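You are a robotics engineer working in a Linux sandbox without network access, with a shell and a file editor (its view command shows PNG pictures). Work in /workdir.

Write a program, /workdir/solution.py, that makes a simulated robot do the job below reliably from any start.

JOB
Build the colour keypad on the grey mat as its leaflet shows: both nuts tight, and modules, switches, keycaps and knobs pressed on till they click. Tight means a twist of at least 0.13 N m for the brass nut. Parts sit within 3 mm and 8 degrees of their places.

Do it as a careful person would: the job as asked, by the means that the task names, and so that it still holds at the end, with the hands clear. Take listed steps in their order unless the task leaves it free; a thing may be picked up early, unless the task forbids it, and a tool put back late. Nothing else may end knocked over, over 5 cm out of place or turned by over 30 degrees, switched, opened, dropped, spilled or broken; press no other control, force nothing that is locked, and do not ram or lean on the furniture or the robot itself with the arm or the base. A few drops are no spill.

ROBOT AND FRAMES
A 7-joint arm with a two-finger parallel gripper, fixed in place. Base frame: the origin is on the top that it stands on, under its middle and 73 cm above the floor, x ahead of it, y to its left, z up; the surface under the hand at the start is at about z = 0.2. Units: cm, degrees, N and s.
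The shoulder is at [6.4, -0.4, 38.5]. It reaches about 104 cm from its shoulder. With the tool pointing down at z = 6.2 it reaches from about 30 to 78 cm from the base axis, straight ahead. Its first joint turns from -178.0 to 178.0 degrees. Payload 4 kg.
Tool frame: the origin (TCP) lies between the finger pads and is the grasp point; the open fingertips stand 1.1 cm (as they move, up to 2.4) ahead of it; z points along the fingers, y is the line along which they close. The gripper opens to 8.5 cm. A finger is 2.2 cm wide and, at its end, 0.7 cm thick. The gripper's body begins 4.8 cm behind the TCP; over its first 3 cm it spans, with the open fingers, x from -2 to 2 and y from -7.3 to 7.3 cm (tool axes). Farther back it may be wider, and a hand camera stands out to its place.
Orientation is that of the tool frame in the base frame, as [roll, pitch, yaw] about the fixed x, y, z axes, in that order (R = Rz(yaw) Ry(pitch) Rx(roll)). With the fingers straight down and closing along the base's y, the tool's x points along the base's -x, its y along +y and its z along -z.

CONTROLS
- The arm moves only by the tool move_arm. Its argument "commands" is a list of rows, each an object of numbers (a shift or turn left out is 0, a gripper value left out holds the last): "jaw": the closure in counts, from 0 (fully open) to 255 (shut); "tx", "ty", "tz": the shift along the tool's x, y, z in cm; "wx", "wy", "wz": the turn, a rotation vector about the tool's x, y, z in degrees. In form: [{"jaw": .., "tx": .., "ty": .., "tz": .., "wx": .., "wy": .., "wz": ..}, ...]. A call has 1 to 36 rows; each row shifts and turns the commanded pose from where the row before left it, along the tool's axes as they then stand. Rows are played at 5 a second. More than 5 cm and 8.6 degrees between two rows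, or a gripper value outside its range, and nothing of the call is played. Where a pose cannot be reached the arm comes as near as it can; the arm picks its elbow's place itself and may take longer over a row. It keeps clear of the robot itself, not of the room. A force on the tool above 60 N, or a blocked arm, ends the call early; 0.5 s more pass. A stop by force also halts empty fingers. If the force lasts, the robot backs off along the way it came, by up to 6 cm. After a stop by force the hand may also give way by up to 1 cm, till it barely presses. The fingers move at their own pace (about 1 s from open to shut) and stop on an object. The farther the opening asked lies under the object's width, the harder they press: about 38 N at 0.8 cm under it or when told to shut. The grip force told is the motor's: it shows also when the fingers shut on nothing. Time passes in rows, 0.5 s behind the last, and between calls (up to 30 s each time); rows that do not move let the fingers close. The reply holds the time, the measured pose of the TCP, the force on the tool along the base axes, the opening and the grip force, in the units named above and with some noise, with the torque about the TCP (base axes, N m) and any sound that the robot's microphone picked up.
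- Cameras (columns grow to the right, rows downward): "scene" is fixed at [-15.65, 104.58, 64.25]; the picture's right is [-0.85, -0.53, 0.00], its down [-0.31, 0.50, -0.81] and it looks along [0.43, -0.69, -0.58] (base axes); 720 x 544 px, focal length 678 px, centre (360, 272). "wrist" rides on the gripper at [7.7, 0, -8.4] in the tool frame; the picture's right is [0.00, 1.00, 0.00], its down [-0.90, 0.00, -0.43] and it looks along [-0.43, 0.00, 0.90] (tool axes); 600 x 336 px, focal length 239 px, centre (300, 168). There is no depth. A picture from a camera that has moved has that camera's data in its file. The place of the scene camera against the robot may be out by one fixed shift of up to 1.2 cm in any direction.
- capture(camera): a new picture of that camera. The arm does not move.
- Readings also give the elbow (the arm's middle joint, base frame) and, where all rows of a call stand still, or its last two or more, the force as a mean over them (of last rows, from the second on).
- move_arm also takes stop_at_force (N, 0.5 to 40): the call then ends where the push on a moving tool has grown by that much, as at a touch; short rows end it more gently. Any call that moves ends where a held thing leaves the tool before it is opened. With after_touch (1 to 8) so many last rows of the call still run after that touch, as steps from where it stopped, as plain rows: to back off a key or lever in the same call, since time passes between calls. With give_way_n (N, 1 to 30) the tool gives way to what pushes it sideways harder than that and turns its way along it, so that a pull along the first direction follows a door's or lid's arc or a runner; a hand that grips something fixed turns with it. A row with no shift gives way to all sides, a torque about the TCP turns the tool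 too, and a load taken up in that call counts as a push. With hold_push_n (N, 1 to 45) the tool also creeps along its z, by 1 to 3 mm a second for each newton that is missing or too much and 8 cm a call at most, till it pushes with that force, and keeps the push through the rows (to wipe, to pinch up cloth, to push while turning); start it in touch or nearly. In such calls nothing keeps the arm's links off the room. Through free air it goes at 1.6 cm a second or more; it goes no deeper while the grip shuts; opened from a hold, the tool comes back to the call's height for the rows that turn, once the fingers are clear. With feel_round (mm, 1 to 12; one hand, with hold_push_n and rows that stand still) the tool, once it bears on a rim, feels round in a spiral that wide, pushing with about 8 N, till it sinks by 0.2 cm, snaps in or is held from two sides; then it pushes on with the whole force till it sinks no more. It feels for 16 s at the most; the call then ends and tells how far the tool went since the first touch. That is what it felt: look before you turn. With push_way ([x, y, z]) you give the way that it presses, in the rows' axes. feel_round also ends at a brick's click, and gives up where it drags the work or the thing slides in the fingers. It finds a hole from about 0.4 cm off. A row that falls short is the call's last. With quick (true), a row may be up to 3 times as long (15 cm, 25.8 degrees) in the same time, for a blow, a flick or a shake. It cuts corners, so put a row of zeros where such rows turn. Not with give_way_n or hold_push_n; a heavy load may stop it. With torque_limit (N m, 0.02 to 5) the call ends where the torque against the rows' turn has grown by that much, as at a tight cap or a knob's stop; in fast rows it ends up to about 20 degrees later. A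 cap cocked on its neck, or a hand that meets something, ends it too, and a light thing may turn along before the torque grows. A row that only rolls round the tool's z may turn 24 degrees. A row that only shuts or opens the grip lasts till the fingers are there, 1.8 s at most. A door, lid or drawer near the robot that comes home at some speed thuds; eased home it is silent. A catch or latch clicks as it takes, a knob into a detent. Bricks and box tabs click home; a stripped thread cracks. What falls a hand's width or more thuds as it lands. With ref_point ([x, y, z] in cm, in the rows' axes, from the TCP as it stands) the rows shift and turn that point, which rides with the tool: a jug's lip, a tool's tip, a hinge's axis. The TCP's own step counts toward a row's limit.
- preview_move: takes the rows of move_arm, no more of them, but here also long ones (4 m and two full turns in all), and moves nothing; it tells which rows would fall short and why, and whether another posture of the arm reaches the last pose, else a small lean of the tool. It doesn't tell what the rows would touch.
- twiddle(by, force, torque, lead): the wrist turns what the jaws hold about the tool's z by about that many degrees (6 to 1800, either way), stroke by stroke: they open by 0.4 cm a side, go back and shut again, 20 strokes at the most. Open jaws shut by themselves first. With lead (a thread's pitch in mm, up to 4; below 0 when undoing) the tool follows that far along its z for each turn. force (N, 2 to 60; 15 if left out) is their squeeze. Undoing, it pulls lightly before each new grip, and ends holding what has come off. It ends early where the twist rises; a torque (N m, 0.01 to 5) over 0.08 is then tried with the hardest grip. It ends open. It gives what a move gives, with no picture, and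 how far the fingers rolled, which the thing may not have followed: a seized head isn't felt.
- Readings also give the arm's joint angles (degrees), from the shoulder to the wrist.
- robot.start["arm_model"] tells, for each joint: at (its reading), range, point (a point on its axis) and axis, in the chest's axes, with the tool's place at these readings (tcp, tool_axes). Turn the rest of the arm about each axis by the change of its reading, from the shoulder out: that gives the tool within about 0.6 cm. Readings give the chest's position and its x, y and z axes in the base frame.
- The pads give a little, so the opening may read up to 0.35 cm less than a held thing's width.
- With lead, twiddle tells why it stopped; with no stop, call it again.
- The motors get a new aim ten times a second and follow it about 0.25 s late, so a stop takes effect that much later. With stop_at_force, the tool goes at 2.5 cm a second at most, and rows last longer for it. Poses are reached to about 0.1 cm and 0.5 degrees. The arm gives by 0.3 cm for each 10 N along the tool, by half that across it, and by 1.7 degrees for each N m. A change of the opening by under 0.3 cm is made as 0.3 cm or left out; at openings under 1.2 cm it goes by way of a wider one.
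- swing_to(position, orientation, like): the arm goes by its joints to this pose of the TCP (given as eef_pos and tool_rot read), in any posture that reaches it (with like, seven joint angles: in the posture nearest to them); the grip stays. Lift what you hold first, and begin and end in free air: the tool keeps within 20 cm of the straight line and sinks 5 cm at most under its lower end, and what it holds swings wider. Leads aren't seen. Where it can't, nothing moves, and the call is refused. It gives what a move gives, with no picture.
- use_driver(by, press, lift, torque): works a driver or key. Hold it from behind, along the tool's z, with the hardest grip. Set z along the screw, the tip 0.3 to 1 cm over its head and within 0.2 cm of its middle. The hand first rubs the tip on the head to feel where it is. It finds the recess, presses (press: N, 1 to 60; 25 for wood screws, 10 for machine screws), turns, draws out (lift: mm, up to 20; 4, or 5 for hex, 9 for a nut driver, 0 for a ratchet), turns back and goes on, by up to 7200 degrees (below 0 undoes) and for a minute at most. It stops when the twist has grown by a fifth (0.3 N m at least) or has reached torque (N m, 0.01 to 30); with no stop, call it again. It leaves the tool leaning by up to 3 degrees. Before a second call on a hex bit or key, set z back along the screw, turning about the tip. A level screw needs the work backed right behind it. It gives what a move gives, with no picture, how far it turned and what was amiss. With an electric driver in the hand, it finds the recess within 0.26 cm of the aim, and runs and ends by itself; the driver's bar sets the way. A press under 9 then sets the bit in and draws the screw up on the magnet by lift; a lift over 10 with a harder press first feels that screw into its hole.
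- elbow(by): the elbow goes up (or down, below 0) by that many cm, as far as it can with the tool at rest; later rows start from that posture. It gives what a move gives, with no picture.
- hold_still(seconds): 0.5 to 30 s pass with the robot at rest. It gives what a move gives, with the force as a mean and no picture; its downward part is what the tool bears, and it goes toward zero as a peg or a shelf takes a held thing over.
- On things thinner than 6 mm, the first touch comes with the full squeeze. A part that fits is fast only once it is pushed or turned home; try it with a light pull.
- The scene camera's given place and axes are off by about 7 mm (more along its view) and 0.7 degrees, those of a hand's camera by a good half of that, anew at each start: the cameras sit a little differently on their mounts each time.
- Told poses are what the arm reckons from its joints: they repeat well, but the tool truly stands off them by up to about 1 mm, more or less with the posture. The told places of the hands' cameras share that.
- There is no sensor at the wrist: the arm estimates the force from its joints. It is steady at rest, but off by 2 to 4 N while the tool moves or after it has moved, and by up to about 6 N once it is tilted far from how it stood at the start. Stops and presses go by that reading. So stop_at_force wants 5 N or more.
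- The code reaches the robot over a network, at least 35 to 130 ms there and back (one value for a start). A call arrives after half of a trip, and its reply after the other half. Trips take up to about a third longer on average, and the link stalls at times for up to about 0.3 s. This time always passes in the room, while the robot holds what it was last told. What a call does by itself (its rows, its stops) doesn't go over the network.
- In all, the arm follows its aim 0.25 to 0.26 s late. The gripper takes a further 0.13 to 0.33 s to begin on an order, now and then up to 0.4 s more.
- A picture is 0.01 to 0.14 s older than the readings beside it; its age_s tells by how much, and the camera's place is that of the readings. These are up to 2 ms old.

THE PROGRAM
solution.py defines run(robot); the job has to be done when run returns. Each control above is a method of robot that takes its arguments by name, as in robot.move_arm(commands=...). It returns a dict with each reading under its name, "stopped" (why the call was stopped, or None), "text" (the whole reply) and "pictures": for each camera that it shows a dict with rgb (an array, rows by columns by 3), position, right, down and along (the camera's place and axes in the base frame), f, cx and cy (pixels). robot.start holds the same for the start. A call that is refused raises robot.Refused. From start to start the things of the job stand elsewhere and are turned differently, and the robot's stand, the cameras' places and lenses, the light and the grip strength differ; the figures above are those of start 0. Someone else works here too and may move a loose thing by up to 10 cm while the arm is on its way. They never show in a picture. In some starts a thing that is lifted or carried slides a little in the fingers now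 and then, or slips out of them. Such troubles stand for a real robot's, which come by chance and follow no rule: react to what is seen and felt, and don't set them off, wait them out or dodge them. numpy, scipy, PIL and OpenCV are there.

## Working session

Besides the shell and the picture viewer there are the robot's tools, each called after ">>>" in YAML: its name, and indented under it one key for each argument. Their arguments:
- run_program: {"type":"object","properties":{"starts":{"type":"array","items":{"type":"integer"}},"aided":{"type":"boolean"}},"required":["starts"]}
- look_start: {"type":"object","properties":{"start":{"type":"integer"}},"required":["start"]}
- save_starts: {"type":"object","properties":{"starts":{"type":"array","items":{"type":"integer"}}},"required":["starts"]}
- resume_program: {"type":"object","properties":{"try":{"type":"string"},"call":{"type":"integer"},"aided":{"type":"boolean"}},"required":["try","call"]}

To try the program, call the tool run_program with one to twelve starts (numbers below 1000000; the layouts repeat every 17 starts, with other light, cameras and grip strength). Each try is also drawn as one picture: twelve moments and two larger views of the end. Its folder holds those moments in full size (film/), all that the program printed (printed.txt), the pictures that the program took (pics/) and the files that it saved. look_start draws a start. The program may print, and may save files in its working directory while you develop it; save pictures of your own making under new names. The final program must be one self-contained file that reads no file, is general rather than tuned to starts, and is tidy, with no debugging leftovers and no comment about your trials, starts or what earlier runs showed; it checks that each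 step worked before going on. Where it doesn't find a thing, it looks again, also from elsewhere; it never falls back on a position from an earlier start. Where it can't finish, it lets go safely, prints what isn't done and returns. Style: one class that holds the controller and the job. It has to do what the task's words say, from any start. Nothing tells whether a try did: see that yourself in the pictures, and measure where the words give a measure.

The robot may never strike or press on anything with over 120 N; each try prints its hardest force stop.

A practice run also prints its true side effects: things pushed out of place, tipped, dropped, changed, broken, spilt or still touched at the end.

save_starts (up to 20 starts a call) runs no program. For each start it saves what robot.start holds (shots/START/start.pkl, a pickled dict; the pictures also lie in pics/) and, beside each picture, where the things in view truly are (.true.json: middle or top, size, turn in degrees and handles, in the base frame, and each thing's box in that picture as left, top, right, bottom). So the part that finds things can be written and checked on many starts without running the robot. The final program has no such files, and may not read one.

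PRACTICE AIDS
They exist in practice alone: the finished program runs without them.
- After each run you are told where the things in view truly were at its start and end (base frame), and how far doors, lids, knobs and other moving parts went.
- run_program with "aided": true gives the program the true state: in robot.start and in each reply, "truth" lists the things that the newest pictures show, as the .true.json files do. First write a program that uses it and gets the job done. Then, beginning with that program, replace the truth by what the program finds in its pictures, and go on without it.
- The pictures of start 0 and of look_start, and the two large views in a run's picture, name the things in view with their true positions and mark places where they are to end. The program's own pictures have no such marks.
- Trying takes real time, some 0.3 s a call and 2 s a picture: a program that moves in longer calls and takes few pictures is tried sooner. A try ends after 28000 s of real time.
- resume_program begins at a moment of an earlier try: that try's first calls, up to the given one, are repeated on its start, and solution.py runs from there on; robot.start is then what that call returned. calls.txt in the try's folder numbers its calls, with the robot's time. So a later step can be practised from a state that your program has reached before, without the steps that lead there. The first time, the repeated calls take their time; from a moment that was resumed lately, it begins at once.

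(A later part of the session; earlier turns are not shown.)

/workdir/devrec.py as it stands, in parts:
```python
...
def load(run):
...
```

>>> run_program:
  starts: [0]
  aided: true

```text
start 0: the program ran to its end; ended at 297 s after 175 calls; force stops 0; side effects: none; picture: runs/010_start0/film.png
truly, at the start (base frame, cm): keypad base middle [22.8, 43.5, 1.9], turned -86.0 degrees; keypad board middle [32.1, 43.0, 2.4], turned -90.0 degrees; switch plate middle [41.4, 43.0, 1.4], turned -90.0 degrees; brass nut middle [33.7, 58.4, 0.9], turned -5.0 degrees; brass nut middle [15.2, 56.5, 0.9], turned -28.0 degrees; radio module middle [32.6, 71.2, 0.8], turned -76.0 degrees; screen module middle [18.3, 68.9, 0.9], turned -59.0 degrees; key switch middle [29.8, 66.0, 1.1], turned -73.0 degrees; key switch middle [23.8, 59.8, 1.1], turned 129.0 degrees; key switch middle [36.3, 63.1, 1.1], turned 24.0 degrees; key switch middle [28.8, 60.0, 1.1], turned 24.0 degrees; key switch middle [43.1, 65.5, 1.1], turned -143.0 degrees; key switch middle [25.7, 64.1, 1.1], turned 80.0 degrees; red keycap middle [40.2, 20.3, 0.8], turned 18.0 degrees; green keycap middle [36.8, 25.2, 0.8], turned -101.0 degrees; blue keycap middle [16.5, 20.0, 0.8], turned -89.0 degrees
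truly, at the end (base frame, cm): keypad base middle [22.8, 43.5, 1.9], turned -86.0 degrees; keypad board middle [32.1, 43.0, 2.4], turned -90.0 degrees; switch plate middle [41.4, 43.0, 1.4], turned -90.0 degrees; brass nut middle [33.7, 58.4, 0.9], turned -5.0 degrees; brass nut middle [15.2, 56.5, 0.9], turned -28.0 degrees; radio module middle [32.6, 71.2, 0.8], turned -76.0 degrees; screen module middle [18.3, 68.9, 0.9], turned -59.0 degrees; key switch middle [29.8, 66.0, 1.1], turned -73.0 degrees; key switch middle [23.8, 59.8, 1.1], turned 129.0 degrees; key switch middle [36.3, 63.1, 1.1], turned 24.0 degrees; key switch middle [28.8, 60.0, 1.1], turned 24.0 degrees; key switch middle [43.1, 65.5, 1.1], turned -143.0 degrees; key switch middle [25.7, 64.1, 1.1], turned 80.0 degrees; red keycap middle [40.2, 20.3, 0.8], turned 18.0 degrees; green keycap middle [36.8, 25.2, 0.8], turned -101.0 degrees; blue keycap middle [16.5, 20.0, 0.8], turned -89.0 degrees
```

```bash
cd /workdir && python - <<'E'
import pickle,numpy as np,glob
np.set_printoptions(precision=2,suppress=True,linewidth=200)
run=sorted(glob.glob('runs/*'))[-1]
o=pickle.load(open(run+'/out.pkl','rb'))
for m,E in o.items():
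    E=np.array(E); print(m,'lat rms',np.sqrt((E[...,:2]**2).sum(2).mean(0)).round(3).tolist(),'max',np.linalg.norm(E[...,:2],axis=2).max(0),'z',np.sqrt((E[...,2]**2).mean(0)),'tilt',np.sqrt((E[...,3:5]**2).sum(2).mean(0)),'yaw',np.sqrt((E[...,5]**2).mean(0)))
for m in ('plain','fold','still'):
    print(m); print(np.array(o[m])[:3,:,[0,1,2,5]].reshape(3,-1))
E
grep swin runs/010_start0/log.txt | head -4 | cut -c1-200
```

```text
plain lat rms [0.03, 0.044, 0.049, 0.041, 0.044] max [0.05 0.07 0.07 0.06 0.07] z [0.04 0.03 0.05 0.05 0.04] tilt [0.16 0.15 0.15 0.15 0.15] yaw [0.11 0.14 0.14 0.14 0.14]
fold lat rms [0.042, 0.046, 0.058, 0.053, 0.058] max [0.06 0.07 0.11 0.11 0.07] z [0.06 0.08 0.07 0.04 0.04] tilt [0.19 0.16 0.24 0.25 0.19] yaw [0.14 0.14 0.18 0.22 0.18]
dither lat rms [0.032, 0.045, 0.053, 0.073, 0.077] max [0.05 0.09 0.07 0.09 0.12] z [0.06 0.07 0.05 0.05 0.06] tilt [0.13 0.15 0.16 0.17 0.18] yaw [0.08 0.19 0.15 0.16 0.12]
still lat rms [0.068, 0.075, 0.047, 0.065, 0.057] max [0.12 0.12 0.08 0.1  0.08] z [0.08 0.07 0.04 0.05 0.05] tilt [0.15 0.13 0.15 0.21 0.24] yaw [0.17 0.13 0.19 0.27 0.25]
swing lat rms [0.067, 0.038, 0.032, 0.024, 0.03] max [0.11 0.05 0.05 0.04 0.05] z [0.07 0.03 0.02 0.02 0.04] tilt [0.21 0.17 0.19 0.17 0.19] yaw [0.14 0.14 0.15 0.15 0.15]
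plain
[[ 0.01 -0.02  0.1   0.11  0.02 -0.04  0.06  0.11  0.03  0.01  0.11  0.11  0.02 -0.    0.12  0.11  0.02  0.01  0.09  0.11]
 [-0.01  0.02 -0.02  0.13  0.   -0.05 -0.01  0.03  0.03 -0.01 -0.02  0.03 -0.04 -0.01 -0.04  0.13 -0.04 -0.06 -0.01  0.03]
 [ 0.01 -0.03  0.   -0.09  0.01 -0.01  0.02 -0.09 -0.06 -0.01  0.04 -0.09 -0.04  0.03 -0.01 -0.09  0.05 -0.01  0.04 -0.09]]
fold
[[ 0.04 -0.03  0.11 -0.07  0.03 -0.04  0.13 -0.07  0.01  0.01 -0.06 -0.07  0.02  0.04  0.02 -0.07 -0.04 -0.01  0.05 -0.07]
 [-0.    0.06 -0.02 -0.07 -0.02  0.04 -0.05 -0.17  0.1  -0.06  0.    0.23 -0.1   0.04  0.01  0.23  0.03 -0.06 -0.03 -0.27]
 [ 0.02 -0.    0.06  0.08  0.02 -0.    0.06  0.08 -0.03 -0.02  0.02  0.08 -0.01 -0.   -0.01  0.08  0.02  0.01 -0.01  0.08]]
still
[[ 0.06  0.    0.12 -0.05  0.09 -0.01  0.12 -0.15 -0.05  0.02  0.   -0.15  0.09 -0.03  0.    0.35 -0.03 -0.03 -0.06  0.05]
 [ 0.04  0.02 -0.1  -0.17 -0.01  0.01 -0.07 -0.17 -0.01  0.02 -0.06  0.33  0.06 -0.03  0.07 -0.17  0.03  0.03 -0.04  0.33]
 [ 0.02  0.05  0.08  0.12  0.02  0.04  0.03  0.12  0.03  0.04  0.04  0.12 -0.01 -0.09  0.03 -0.38  0.06  0.05 -0.07  0.12]]
#22 swin0 {'position': [35.52013659565423, 38.48257974503229, 15.5], 'orientation': [180.0, 0.0, -18.55332844045364], 'like': [77.0, 44.7, 40.1, 97.8, -35.8, 51.1, -40.3]} [35.53, 38.5, 15.49] [179.9,
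#23 swin0 {'position': [35.52013659565423, 38.48257974503229, 15.0], 'orientation': [180.0, 0.0, -18.55332844045364], 'like': [75.7, 45.8, 37.7, 98.3, -35.9, 48.7, -40.4]} [35.5, 38.47, 14.99] [180.0,
#24 swin0 {'position': [35.52013659565423, 38.48257974503229, 14.5], 'orientation': [180.0, 0.0, -18.55332844045364], 'like': [74.6, 45.8, 35.8, 98.5, -34.9, 47.4, -41.1]} [35.52, 38.49, 14.47] [179.9
#25 swin0 {'position': [35.52013659565423, 38.48257974503229, 14.0], 'orientation': [180.0, 0.0, -18.55332844045364], 'like': [74.4, 46.4, 35.5, 98.6, -35.3, 46.8, -40.9]} [35.54, 38.46, 14.01] [179.9
```

```bash
cd /workdir; ls; wc -l src/*
```

```text
__pycache__
blobs.pkl
build.sh
cal1.py
cal13.npy
cal2.py
cal3.py
clsa.pkl
clsb.pkl
core.py
crops.py
data.py
dbg.py
devlib.py
devrec.py
exp1.py
full.py
labels.pkl
o1
o2
pics
runs
shots
show.py
show_truth.py
solution.py
src
start0
t_base.py
t_blob.py
t_cal.py
t_cls.py
t_cls2.py
t_knob.py
t_mat.py
t_mat2.py
t_rack.py
t_radio.py
t_stock.py
t_white.py
v
vis.py
   78 src/a_geometry.py
  159 src/b_models.py
  246 src/c_vision.py
   32 src/d_parts.py
   87 src/e_reach.py
    4 src/f_trouble.py
  162 src/g_controller.py
  129 src/h_survey.py
  101 src/i_hand.py
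    3 src/z_run.py
 1001 total
```

```bash
cd /workdir; cat src/a_geometry.py src/b_models.py
```

```text
"""Builds the colour keypad on the grey mat, in the order of its leaflet.

Units are cm, degrees, N and N m. Poses are 4 x 4 matrices in the base frame unless named otherwise.
Things are found by fitting small solid models to the edges in the wrist camera's pictures.
"""
from functools import cache
from types import SimpleNamespace

import cv2
import numpy as np
from scipy import fft
from scipy.spatial.transform import Rotation

# ---------------------------------------------------------------------------------------- geometry

UP = np.array([0.0, 0.0, 1.0])
inverse = np.linalg.inv
norm = np.linalg.norm


def shift(x=0.0, y=0.0, z=0.0):
    pose = np.eye(4)
    pose[:3, 3] = x, y, z
    return pose


def turn(x=0.0, y=0.0, z=0.0):
    """The turn by a rotation vector."""
    pose = np.eye(4)
    pose[:3, :3] = Rotation.from_rotvec([x, y, z], degrees=True).as_matrix()
    return pose


def frame(x, y, z, yaw=0.0):
    return shift(x, y, z) @ turn(z=yaw)


def carry(pose, points):
    return np.asarray(points, float) @ pose[:3, :3].T + pose[:3, 3]


def rotation_vector(pose):
    return Rotation.from_matrix(pose[:3, :3]).as_rotvec(degrees=True)


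def wrap(angle, period=360.0):
    return (angle + period / 2) % period - period / 2


def yaw_of(pose):
    return np.degrees(np.arctan2(pose[1, 0], pose[0, 0]))


def tilt_of(pose):
    return np.degrees(np.arccos(np.clip(pose[2, 2], -1, 1)))


def apart(first, second):
    """The level distance between two poses."""
    return norm(first[:2, 3] - second[:2, 3])


def unit(vectors):
    return vectors / np.maximum(norm(vectors, axis=-1, keepdims=True), 1e-9)


def oblong(length, width, z, x=0.0, y=0.0):
    corners = np.array([[-1, -1, 0], [1, -1, 0], [1, 1, 0], [-1, 1, 0]])
    return corners * [length / 2, width / 2, 0] + [x, y, z]


def disc(radius, z, x=0.0, y=0.0):
    count = 16 if radius > 0.4 else 8
    angles = np.arange(count) * 2 * np.pi / count
    radius /= np.cos(np.pi / count) ** 0.67
    return np.c_[x + radius * np.cos(angles), y + radius * np.sin(angles), np.full(count, z)]


# ------------------------------------------------------------------------------------------ models

# The step in (log brightness, red over green, yellow over blue) from the surroundings into each paint.
CONTRAST = {
    "light": (1.0, 0.0, 0.0), "dark": (-1.0, 0.0, 0.0), "black": (-1.0, 0.0, 0.0), "shadow": (-1.0, 0.0, 0.0),
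    "red": (0.0, 0.7, 0.3), "green": (0.0, -0.9, 0.2), "blue": (0.0, -0.3, -0.8),
    "yellow": (0.0, 0.2, 0.8), "purple": (0.0, 0.5, -0.8), "white": (1.0, 0.0, 0.0),
    "cream": (0.9, 0.0, 0.8), "brass": (0.0, 0.3, 0.8), "wood": (0.0, 0.8, 0.8),
    "navy": (-0.25, -0.3, -0.9), "tin": (0.3, 0.3, 0.9), "bare": (0.0, 1.2, -0.3),
}
# The same for upright faces, which lie in the shade.
SIDE_CONTRAST = {**CONTRAST, "white": (-1.0, 0.0, 0.0)}
SHADED = ("red", "green", "blue", "yellow", "purple", "white", "cream", "brass")


def solid(paint, *levels):
    """A convex solid through the given outlines, from the bottom up; one outline makes a flat mark."""
    sides = [unit(np.cross(np.roll(low, -1, 0) - low, high - low)) for low, high in zip(levels, levels[1:])]
    bands = [np.tile(-UP, (len(levels[0]), 1)), *sides, np.tile(UP, (len(levels[0]), 1))]
    edges = [(ring, np.roll(ring, -1, 0), below, above) for ring, below, above in zip(levels, bands, bands[1:])]
    edges += [(low, high, side, np.roll(side, 1, 0)) for low, high, side in zip(levels, levels[1:], sides)]
    normals = np.vstack([-UP, UP, *sides])
    anchors = np.vstack([levels[0][0], levels[-1][0], *levels[:-1]])
    return SimpleNamespace(paint=paint, corners=np.vstack(levels), flat=not sides,
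                           edges=[np.vstack(column) for column in zip(*edges)],
                           planes=np.c_[normals, -np.sum(normals * anchors, 1)])


def block(paint, length, width, bottom, top, x=0.0, y=0.0):
    return solid(paint, oblong(length, width, bottom, x, y), oblong(length, width, top, x, y))


def drum(paint, radius, bottom, top, x=0.0, y=0.0):
    return solid(paint, disc(radius, bottom, x, y), disc(radius, top, x, y))


def model(solids, spacing, glinting=None):
    """Sample points along the edges of some solids, with the two faces that meet at each.

    glinting is a second model, for a part that looks different where it mirrors the light.
    """
    rows = []
    for index, body in enumerate(solids):
        for start, end, first, second in zip(*body.edges):
            length = norm(end - start)
            count = max(1, int(length / spacing))
            for share in (np.arange(count) + 0.5) / count:
                rows.append([*(start + share * (end - start)), *unit(end - start), *first, *second,
                             *body.corners.mean(0), *CONTRAST[body.paint], index, min(1, length / spacing)])
    table = np.array(rows)
    paints = np.array([body.paint for body in solids])[table[:, 18].astype(int)]
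    corners = np.vstack([body.corners for body in solids])
    return SimpleNamespace(solids=solids, point=table[:, 0:3], tangent=table[:, 3:6], first=table[:, 6:9],
                           second=table[:, 9:12], inside=table[:, 12:15], contrast=table[:, 15:18],
                           side_contrast=np.array([SIDE_CONTRAST[paint] for paint in paints]),
                           weight=table[:, 19], shaded=np.isin(paints, SHADED), paint=paints,
                           corners=corners, low=corners.min(0), high=corners.max(0), glinting=glinting)


# The keypad's frame: x runs from the modules to the knobs, y to the back row of keys, z = 0 under the base.
STUDS = (-10.8, 10.8)
SOCKETS = {"radio": -7.5, "screen": -4.1}
KEYS = {"red": (-0.8, 1.55), "green": (2.0, 1.55), "blue": (4.8, 1.55),
        "yellow": (-0.8, -1.55), "white": (2.0, -1.55), "purple": (4.8, -1.55)}
SHAFTS = ((7.9, 1.55), (7.9, -1.55))
MAT_TOP, RACK_TOP = 0.2, 1.2

PIN_ROWS = [solid("light", oblong(0.22, 3.25, 0.93, x)) for x in (-0.8, 0.8)]
PLUG = block("shadow", 1.15, 2.75, 0, 0.7)
GLASS = block("black", 1.42, 3.4, 0.92, 1.3)


def radio_fittings(paint):
    """The radio's shield, its socket at the front and its aerial at the back."""
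    return [block(paint, 1.25, 1.7, 0.92, 1.2, 0, 0.28), block(paint, 0.72, 0.56, 0.92, 1.24, 0, -1.47),
            solid(paint, oblong(1.22, 0.42, 0.93, 0, 1.49))]


MODELS = {
    "mat": model([solid("dark", oblong(56, 32, 0))], 1.0),
    "rack": model([block("wood", 1.0, 16.0, 0, 1.0, x) for x in (-6.5, 6.5)] + [block("wood", 12, 1.0, 0, 0.6)], 0.5),
    "base": model([block("dark", 24.95, 6.95, 0.35, 1.0), solid("light", oblong(24.7, 6.7, 1.0))]
                  + [block("dark", 19, 0.6, 1.0, 1.6, 0, y) for y in (-2, 2)]
                  + [solid("brass", disc(0.55, 1.45, x)) for x in STUDS], 0.4),
    "board": model([solid("green", oblong(23.56, 5.8, 0.2))]
                   + [solid("brass", disc(0.63, 0.6, x)) for x in STUDS]
                   + [solid("dark", disc(0.3, 0.6, x)) for x in STUDS]
                   + [block("bare", 1.55, 3.14, 0.2, 1.05, x) for x in SOCKETS.values()]
                   + [block("bare", 1.2, 1.2, 0.2, 0.62, *at) for at in SHAFTS]
                   + [solid("light", oblong(0.44, 0.4, 0.28, x, y - 0.38)) for x, y in KEYS.values()]
                   + [solid("bare", oblong(1.1, 0.44, 0.28, x, y + 0.32)) for x, y in KEYS.values()], 0.35),
    "plate": model([solid("light", oblong(23.6, 5.79, 0.3))]
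                   + [solid("dark", disc(0.3, 0.3, x)) for x in STUDS]
                   + [solid("dark", oblong(1.74, 3.32, 0.3, x)) for x in SOCKETS.values()]
                   + [solid("dark", oblong(1.4, 1.4, 0.3, *at)) for at in KEYS.values()]
                   + [solid("dark", disc(0.55, 0.3, *at)) for at in SHAFTS], 0.35),
    "nut": model([drum("brass", 1.04, 0, 1.4), solid("dark", disc(0.25, 1.4))], 0.2),
    "radio": model([block("navy", 1.9, 3.6, 0.7, 0.92), *radio_fittings("tin"), PLUG], 0.2,
                   glinting=model([*PIN_ROWS, *radio_fittings("light")], 0.2)),
    "screen": model([block("black", 1.9, 3.6, 0.7, 0.92), GLASS, PLUG], 0.2, glinting=model([*PIN_ROWS, GLASS], 0.2)),
    "switch": model([solid("cream", oblong(1.55, 1.55, 0.5), oblong(1.55, 1.55, 1.2), oblong(1.27, 1.27, 1.33)),
                     block("red", 0.45, 0.45, 1.33, 1.65), block("shadow", 1.3, 1.3, 0, 0.5)], 0.15),
    "knob": model([drum("black", 0.88, 0, 1.62), solid("light", disc(0.72, 1.62))], 0.2),
    **{colour: model([solid(colour, oblong(1.79, 1.79, 0), oblong(1.79, 1.79, 0.8), oblong(1.4, 1.4, 1.2))], 0.2)
       for colour in KEYS},
}
OUTLINES = {**MODELS, "base": model([solid("dark", oblong(24.95, 6.95, 1.0))] + MODELS["base"].solids[2:], 0.4)}


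def part(count, period, width, grip, bulk, hue=None, chance=0.45):
    """What the job needs to know of a kind of part.

    period is the turn after which it looks the same, width its size between the fingers, grip the height of the
    fingertips over its bottom, bulk the room it takes, hue its colour, and chance the likeness that other things reach.
    """
    return SimpleNamespace(count=count, period=period, width=width, grip=grip, bulk=bulk, hue=hue, chance=chance,
                           boxes=[(body.corners.min(0), body.corners.max(0)) for body in bulk])


def lump(length, width, height, x=0.0):
    return [block("dark", length, width, 0, height, x)]


CAP_HUES = {"red": (0.93, 0.52), "green": (-0.67, 0.22), "blue": (-0.22, -0.71),
            "yellow": (0.18, 0.8), "white": (0.03, 0.05), "purple": (0.4, -0.35)}
PARTS = {
    "rack": part(1, 180, None, None, MODELS["rack"].solids, chance=0.08),
    "base": part(1, 180, 7.0, 0.2, lump(25, 7, 1.6) + [lump(1, 1, 3.3, x)[0] for x in STUDS], chance=0.33),
    "board": part(1, 360, 5.8, 0.05, lump(23.6, 5.8, 0.6) + lump(5, 3.2, 1.05, -5.8) + lump(0.6, 3.7, 2.3, 7.9),
                  chance=0.35),
    "plate": part(1, 360, 5.8, -0.25, lump(23.6, 5.8, 0.3), chance=0.4),
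    "keypad": part(1, 360, 7.0, 0.2, lump(25, 7, 2.5) + lump(23.7, 5, 4.6)),
    "nut": part(2, 15, 2.1, 0.35, lump(1.9, 1.9, 1.4), (0.3, 0.7)),
    "radio": part(1, 360, 3.6, 0.55, lump(1.9, 3.6, 1.3), (-0.08, -0.28), 0.34),
    "screen": part(1, 180, 3.6, 0.55, lump(1.9, 3.6, 1.3), (0.03, 0.03), 0.48),
    "switch": part(6, 90, 1.55, 0.65, lump(1.55, 1.55, 1.65), (0.2, 0.2), 0.38),
    "knob": part(2, 15, 1.76, 0.45, lump(1.6, 1.6, 1.62), (0.02, 0.02)),
    **{colour: part(1, 90, 1.8, 0.15, lump(1.8, 1.8, 1.2), hue) for colour, hue in CAP_HUES.items()},
}
SMALL = [kind for kind, entry in PARTS.items() if entry.hue]


def fingertip(opening):
    """How far the fingertips stand ahead of the TCP; they swing on an arc."""
    return 1.1 + 5.715 * (np.sqrt(1 - (opening / 11.43 - 0.094) ** 2) - 0.759)


def finger_solids(opening):
    """What the gripper hides from the wrist camera, in the tool frame."""
    tip, solids = fingertip(opening), [block("black", 4.4, 15, -9, -4.0)]
    for side in (-1, 1):
        inner = side * opening / 2
        solids += [solid("black", oblong(2.3, 1.7, tip - 3.8, 0, inner + side * 0.8),
                         oblong(2.3, 0.85, tip, 0, inner + side * 0.38)),
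                   solid("black", oblong(4, 7, -5, 0, inner + side * 3.5),
                         oblong(2.6, 3, tip - 3.8, 0, inner + side * 1.5))]
    return solids
```

```bash
cd /workdir; cat src/c_vision.py src/d_parts.py
```

```text
# ------------------------------------------------------------------------------------------ vision


def told_camera(picture):
    pose = shift(*picture["position"])
    axes = np.column_stack([picture["right"], picture["down"], picture["along"]])
    pose[:3, :3] = Rotation.from_matrix(axes).as_matrix()
    return pose


def neutral_colour(rgb):
    """The colour of the dull surfaces that fill most of a picture."""
    pixels = cv2.blur(rgb.astype(np.float32), (5, 5))[::4, ::4].reshape(-1, 3)
    brightness = pixels.mean(1)
    return np.median(pixels[brightness > 0.6 * np.median(brightness)], axis=0)


def make_view(picture, camera, neutral):
    """A picture as (log brightness, red over green, yellow over blue), with the neutral colour at zero."""
    rgb = cv2.GaussianBlur(picture["rgb"].astype(np.float32), (0, 0), 0.6) / np.float32(neutral)
    red, green, blue = rgb.transpose(2, 0, 1)
    level = rgb.mean(2)
    image = np.dstack([np.log((level + 0.3) / 1.3), (red - green) / (level + 0.25),
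                       ((red + green) / 2 - blue) / (level + 0.25)]).astype(np.float32)
    return SimpleNamespace(picture=picture, image=image, slope=np.dstack(np.gradient(image, axis=(1, 0))),
                           camera=camera, focal=picture["f"], centre=np.array([picture["cx"], picture["cy"]]),
                           size=np.array(image.shape[1::-1]), blockers=[])


def project(view, points):
    local = (np.asarray(points) - view.camera[:3, 3]) @ view.camera[:3, :3]
    return view.centre + view.focal * local[..., :2] / np.maximum(local[..., 2:], 1e-3)


def unproject(view, pixel, z):
    ray = view.camera[:3, :3] @ np.append((np.asarray(pixel) - view.centre) / view.focal, 1.0)
    return view.camera[:3, 3] + ray * (z - view.camera[2, 3]) / min(ray[2], -1e-3)


def sample(image, pixels):
    """Values at (rows, columns, 2) sub-pixel places."""
    places = np.clip(pixels - 0.5, -9, 9999).astype(np.float32)
    return cv2.remap(image, places, None, cv2.INTER_LINEAR, borderMode=cv2.BORDER_REPLICATE)


def hidden(points, eye, solids):
    """Which points have one of the solids between them and the eye, all in the same frame."""
    result = np.zeros(len(points), bool)
    for body in solids:
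        if not body.flat:
            height = points @ body.planes[:, :3].T + body.planes[:, 3] + 0.02
            slope = (eye - points) @ body.planes[:, :3].T
            crossing = -height / np.where(np.abs(slope) < 1e-9, 1e-9, slope)
            enter = np.where(slope < 0, crossing, 0).max(1)
            result |= np.maximum(enter, 0) < np.where(slope >= 0, crossing, 1).min(1).clip(max=1)
    return result


def in_sight(view, points):
    """Which points lie in the picture and clear of the hand and what it holds."""
    pixels = project(view, points)
    seen = np.all((pixels > 3) & (pixels < view.size - 3), axis=1)
    for pose, solids in view.blockers:
        back = inverse(pose)
        seen[seen] = ~hidden(carry(back, points[seen]), carry(back, view.camera[:3, 3]), solids)
    return seen


def visible_edges(view, shape, pose):
    """The edge points of a model that a view should show: outlines, and creases under lit faces."""
    eye = carry(inverse(pose), view.camera[:3, 3])
    ray = eye - shape.point
    first, second = np.sum(shape.first * ray, 1) > 0, np.sum(shape.second * ray, 1) > 0
    lighter = (shape.first - shape.second) @ pose[2, :3]
    crease = first & second & shape.shaded & (np.abs(lighter) > 0.3)
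    face = np.where(first[:, None], shape.first, shape.second)
    steep = (face @ pose[2, :3] < 0.3) & (np.sum(face * unit(ray), 1) > 0.2)
    contrast = np.where(steep[:, None], shape.side_contrast, shape.contrast)
    chosen = np.flatnonzero((first != second) | crease)
    chosen = chosen[~hidden(shape.point[chosen], eye, shape.solids)]
    chosen = chosen[in_sight(view, carry(pose, shape.point[chosen]))]
    crease, point = crease[chosen, None], shape.point[chosen]
    outward = np.where(crease, (shape.second - shape.first)[chosen] * np.sign(lighter[chosen, None]),
                       point - shape.inside[chosen])
    across = np.cross(ray[chosen], shape.tangent[chosen])
    across = (across * np.sign(np.sum(across * outward, 1, keepdims=True))) @ pose[:3, :3].T
    in_picture = across @ view.camera[:3, :2]
    point = carry(pose, point)
    depth = (point - view.camera[:3, 3]) @ view.camera[:3, 2:3]
    scale = view.focal / depth / np.maximum(norm(in_picture, axis=1, keepdims=True), 1e-9)
    return SimpleNamespace(point=point, pixel=project(view, point), normal=unit(in_picture), gain=across * scale,
                           contrast=np.where(crease, [1.0, 0.0, 0.0], contrast[chosen]), paint=shape.paint[chosen],
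                           weight=shape.weight[chosen] * np.where(crease[:, 0], 0.5, 1.0))


def measure_edges(view, edges, reach):
    """For each edge point: how many pixels outward the nearest fitting step lies, and how clear it is."""
    steps = np.arange(-reach - 1.5, reach + 1.6, 0.5)
    profile = sample(view.image, edges.pixel[:, None] + edges.normal[:, None] * steps[:, None])
    profile = np.einsum("nsc,nc->ns", profile, edges.contrast)
    drop, steps = profile[:, :-2] - profile[:, 2:], steps[1:-1]
    before, middle, after = drop[:, :-2], drop[:, 1:-1], drop[:, 2:]
    merit = np.sqrt(middle.clip(0)) * ((middle >= before) & (middle > after))
    merit *= np.exp(-0.5 * (steps[1:-1] / (0.8 * reach)) ** 2)
    best = np.arange(len(drop)), merit.argmax(1)
    bend = np.minimum(before[best] - 2 * middle[best] + after[best], -1e-6)
    offset = steps[1:-1][best[1]] + np.clip(0.25 * (before[best] - after[best]) / bend, -0.5, 0.5)
    strength = middle[best].clip(0) * (merit[best] > 0)
    return offset, strength ** 2 / (strength ** 2 + 0.03 ** 2)


def best_shift(view, edges, reach):
    """The whole-pixel shift that lays a model's edges best on the picture's, and how well they lie then."""
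    steps = np.arange(-reach, reach + 1)
    columns = np.clip(edges.pixel[:, :1].astype(int) + steps, 0, view.size[0] - 1)
    rows = np.clip(edges.pixel[:, 1:].astype(int) + steps, 0, view.size[1] - 1)
    wanted = -(edges.normal[:, :, None] * edges.contrast[:, None]).reshape(-1, 6, 1).astype(np.float32)
    drop = (view.slope[rows[:, :, None], columns[:, None]].reshape(len(rows), -1, 6) @ wanted)[..., 0]
    scores = edges.weight @ (drop / (np.abs(drop) + 0.04)) / edges.weight.sum()
    row, column = divmod(scores.argmax(), len(steps))
    return np.array([steps[column], steps[row]]), scores.max()


def looks_of(view, shape, pose):
    """The visible edges of each look that a model has."""
    looks = [visible_edges(view, look, pose) for look in (shape, shape.glinting) if look]
    return [edges for edges in looks if len(edges.point) >= 6]


def likeness(view, shape, pose):
    """How well a view agrees with a model at a pose, from -1 to 1; the paint that agrees least counts extra."""
    best = 0.0
    for edges in looks_of(view, shape, pose):
        sides = sample(view.image, edges.pixel[:, None] + edges.normal[:, None] * [[-1], [1]])
        drop = np.sum((sides[:, 0] - sides[:, 1]) * edges.contrast, axis=1)
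        agreement, weight = drop / (np.abs(drop) + 0.08), edges.weight / edges.weight.sum()
        paints = [weight * (edges.paint == paint) for paint in set(edges.paint) - {"shadow"}]
        least = min((share @ agreement / share.sum() for share in paints if share.sum() > 0.06), default=0.0)
        best = max(best, 0.6 * weight @ agreement + 0.4 * least)
    return best


def edge_equations(view, shape, pose, reach):
    """Offsets of a model's edges in a view, with robust weights and the share that is borne out."""
    looks = looks_of(view, shape, pose)
    if not looks:
        return None
    edges = looks[0] if len(looks) == 1 else max(looks, key=lambda look: best_shift(view, look, 1)[1])
    edges.offset, clarity = measure_edges(view, edges, reach)
    edges.trust = edges.weight * clarity / (1 + (edges.offset / (0.35 * reach)) ** 2)
    edges.borne = np.sum(edges.weight * clarity * np.exp(-0.5 * (edges.offset / 0.8) ** 2))
    return edges


def motion_rows(edges, pivot):
    """The pixels by which each edge point moves per cm and per degree about a pivot."""
    return np.c_[edges.gain, np.radians(np.cross(edges.point - pivot, edges.gain))]


def nudged(pose, step):
    """A pose moved by a shift and a turn about its own origin, both along the base axes."""
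    return shift(*(pose[:3, 3] + step[:3])) @ turn(*step[3:]) @ shift(*-pose[:3, 3]) @ pose


LYING = (9, 9, 1e-3, 1e-3, 1e-3, 90)
FREE = (9, 9, 0.3, 20, 20, 90)


def refine(views, shape, pose, doubt=LYING, reaches=(4, 3, 2, 2, 1.5, 1.5), axes=np.eye(3)):
    """Fits a model's pose to the views. doubt is how far the shifts and turns along axes may be out."""
    basis = np.kron(np.eye(2), axes) * doubt
    total, support, extent = np.zeros(6), 0.0, 0.0
    for reach in reaches:
        found = [edges for view in views if (edges := edge_equations(view, shape, pose, reach))]
        if not found:
            return SimpleNamespace(pose=pose, support=0.0, extent=0.0)
        rows = np.vstack([motion_rows(edges, pose[:3, 3]) for edges in found]) @ basis
        weighted = rows.T * np.concatenate([edges.trust for edges in found])
        step = np.linalg.solve(weighted @ rows + np.eye(6),
                               weighted @ np.concatenate([edges.offset for edges in found]) - total)
        pose, total = nudged(pose, basis @ step), total + step
        extent = sum(edges.weight.sum() for edges in found)
        support = sum(edges.borne for edges in found) / extent
    return SimpleNamespace(pose=pose, support=support, extent=extent)


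def scan(views, shape, z, middle, within, scale, yaws, dull_inside=False):
    """Searches the table round a point for a large flat thing; gives its likeliest pose and the score."""
    count = fft.next_fast_len(int(2 * (within + shape.high[0] + 3) * scale))
    line = (np.arange(count) - count // 2) / scale
    grid = np.dstack([*np.meshgrid(line + middle[0], line + middle[1]), np.full((count, count), z + shape.point[0, 2])])
    kinds, kind_of = np.unique(shape.contrast, axis=0, return_inverse=True)
    slopes, colour, cover = np.zeros((len(kinds), count, count), complex), np.zeros((count, count)), 0
    for view in views:
        seen = cv2.erode(in_sight(view, grid.reshape(-1, 3)).reshape(count, count).astype(np.uint8), np.ones((5, 5)))
        pixels_per_cell = view.focal / norm(view.camera[:3, 3] - [*middle, z]) / scale
        image = sample(cv2.GaussianBlur(view.image, (0, 0), max(0.5, 0.6 * pixels_per_cell)), project(view, grid))
        down, right = np.gradient(np.moveaxis(image @ kinds.T, 2, 0), axis=(1, 2))
        slopes += seen * (right + 1j * down) / (np.hypot(right, down) + 0.03)
        colour += seen * np.minimum(norm(image[..., 1:], axis=2) / 0.3, 1)
        cover = cover + seen
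    spectra, colour = fft.fft2(slopes / np.maximum(cover, 1)), colour / np.maximum(cover, 1)
    colour_spectrum = fft.fft2(colour)
    barred = (norm(grid[..., :2], axis=2) < shape.high[1] + 12) | (np.hypot(*np.meshgrid(line, line)) > within)
    level = np.abs(shape.tangent[:, 2]) < 0.1
    weight = shape.weight * level / np.sum(shape.weight * level)
    normal = shape.tangent[:, 1] - 1j * shape.tangent[:, 0]
    best = (-np.inf, None)
    for yaw in yaws:
        cells = np.round(carry(turn(z=yaw), shape.point)[:, :2] * scale).astype(int)
        stamp = np.zeros(spectra.shape, complex)
        np.add.at(stamp, (kind_of, cells[:, 1], cells[:, 0]), -normal * weight * np.exp(1j * np.radians(yaw)))
        product = np.sum(spectra * np.conj(fft.fft2(stamp)), axis=0)
        if dull_inside:
            area = cv2.fillConvexPoly(np.zeros((count, count)), cv2.convexHull(cells + count // 2), 1.0)
            product -= colour_spectrum * np.conj(fft.fft2(fft.ifftshift(area))) / area.sum()
        scores = fft.ifft2(product).real - 9 * barred
        row, column = np.unravel_index(scores.argmax(), scores.shape)
        if scores[row, column] > best[0]:
            best = (scores[row, column], frame(*grid[row, column, :2], z, yaw))
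    return SimpleNamespace(score=best[0], pose=best[1])


def calibrate(views, mount, plate, height_doubt):
    """Fits the wrist camera's place on the tool, and the plate's pose, to views of the plate."""
    doubt = np.array([1, 1, 1, 0.6, 0.6, 0.6, 9, 9, height_doubt, 1e-3, 1e-3, 3])
    total = np.zeros(12)
    for reach in (20, 8, 4, 3, 2, 2, 1.5, 1.5):
        normal, demand, supports = np.eye(12), -total, []
        for view in views:
            view.camera = view.tool @ mount
            edges = edge_equations(view, MODELS["plate"], plate, reach)
            supports.append(edges.borne / edges.weight.sum() if edges else 0.0)
            if edges:
                if reach > 4:
                    edges.offset, edges.trust = edges.normal @ best_shift(view, edges, reach)[0], edges.weight / 50
                of_camera = -motion_rows(edges, view.camera[:3, 3]) @ np.kron(np.eye(2), view.tool[:3, :3])
                rows = np.c_[of_camera, motion_rows(edges, plate[:3, 3])] * doubt
                normal += (rows.T * edges.trust) @ rows
                demand = demand + (rows.T * edges.trust) @ edges.offset
        step = np.linalg.solve(normal, demand)
        total += step
        mount, plate = nudged(mount, (step * doubt)[:6]), nudged(plate, (step * doubt)[6:])
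    return SimpleNamespace(mount=mount, plate=plate, support=min(supports))


def blobs(view, middle, within):
    """Places round a point where something small stands out from its surroundings, with its colour."""
    line = np.arange(-within - 3, within + 3, 1 / 6)
    grid = np.dstack([*np.meshgrid(line + middle[0], line + middle[1]), np.full((len(line),) * 2, 0.9)])
    image = sample(cv2.GaussianBlur(view.image, (0, 0), 0.6), project(view, grid))
    background = cv2.medianBlur(np.clip(image * 80 + 128, 0, 255).astype(np.uint8), 31) / 80 - 1.6
    excess = norm(image - background, axis=2)
    salience = cv2.GaussianBlur(excess / (excess + 0.25), (0, 0), 3.5)
    peaks = (salience == cv2.dilate(salience, np.ones((11, 11)))) & (salience > 0.25)
    peaks &= norm(grid[..., :2] - middle[:2], axis=2) < within
    weight = excess[..., None] ** 2
    colour = cv2.blur(image * weight, (7, 7)) / (cv2.blur(weight, (7, 7))[..., None] + 1e-9)
    seen = in_sight(view, grid[peaks])
    return [SimpleNamespace(point=point, colour=tint) for point, tint in zip(grid[peaks][seen], colour[peaks][seen])]


def locate(view, kind, poses, reach):
    """The best fit of a small part near the given poses, which may be out by reach."""
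    shape, trials = MODELS[kind], []
    for pose in poses:
        centre = carry(pose, (shape.low + shape.high) / 2)
        for edges in looks_of(view, shape, pose):
            pixels, score = best_shift(view, edges, int(reach * view.focal / norm(centre - view.camera[:3, 3])) + 1)
            trials.append((score, shift(*(unproject(view, project(view, centre) + pixels, centre[2]) - centre)) @ pose))
    if not trials:
        return None
    pose = refine([view], shape, max(trials, key=lambda trial: trial[0])[1], reaches=(2.5, 2, 1.5)).pose
    if in_sight(view, carry(pose, shape.point)).mean() < 0.8:
        return None
    return SimpleNamespace(kind=kind, pose=pose, score=likeness(view, shape, pose))
```

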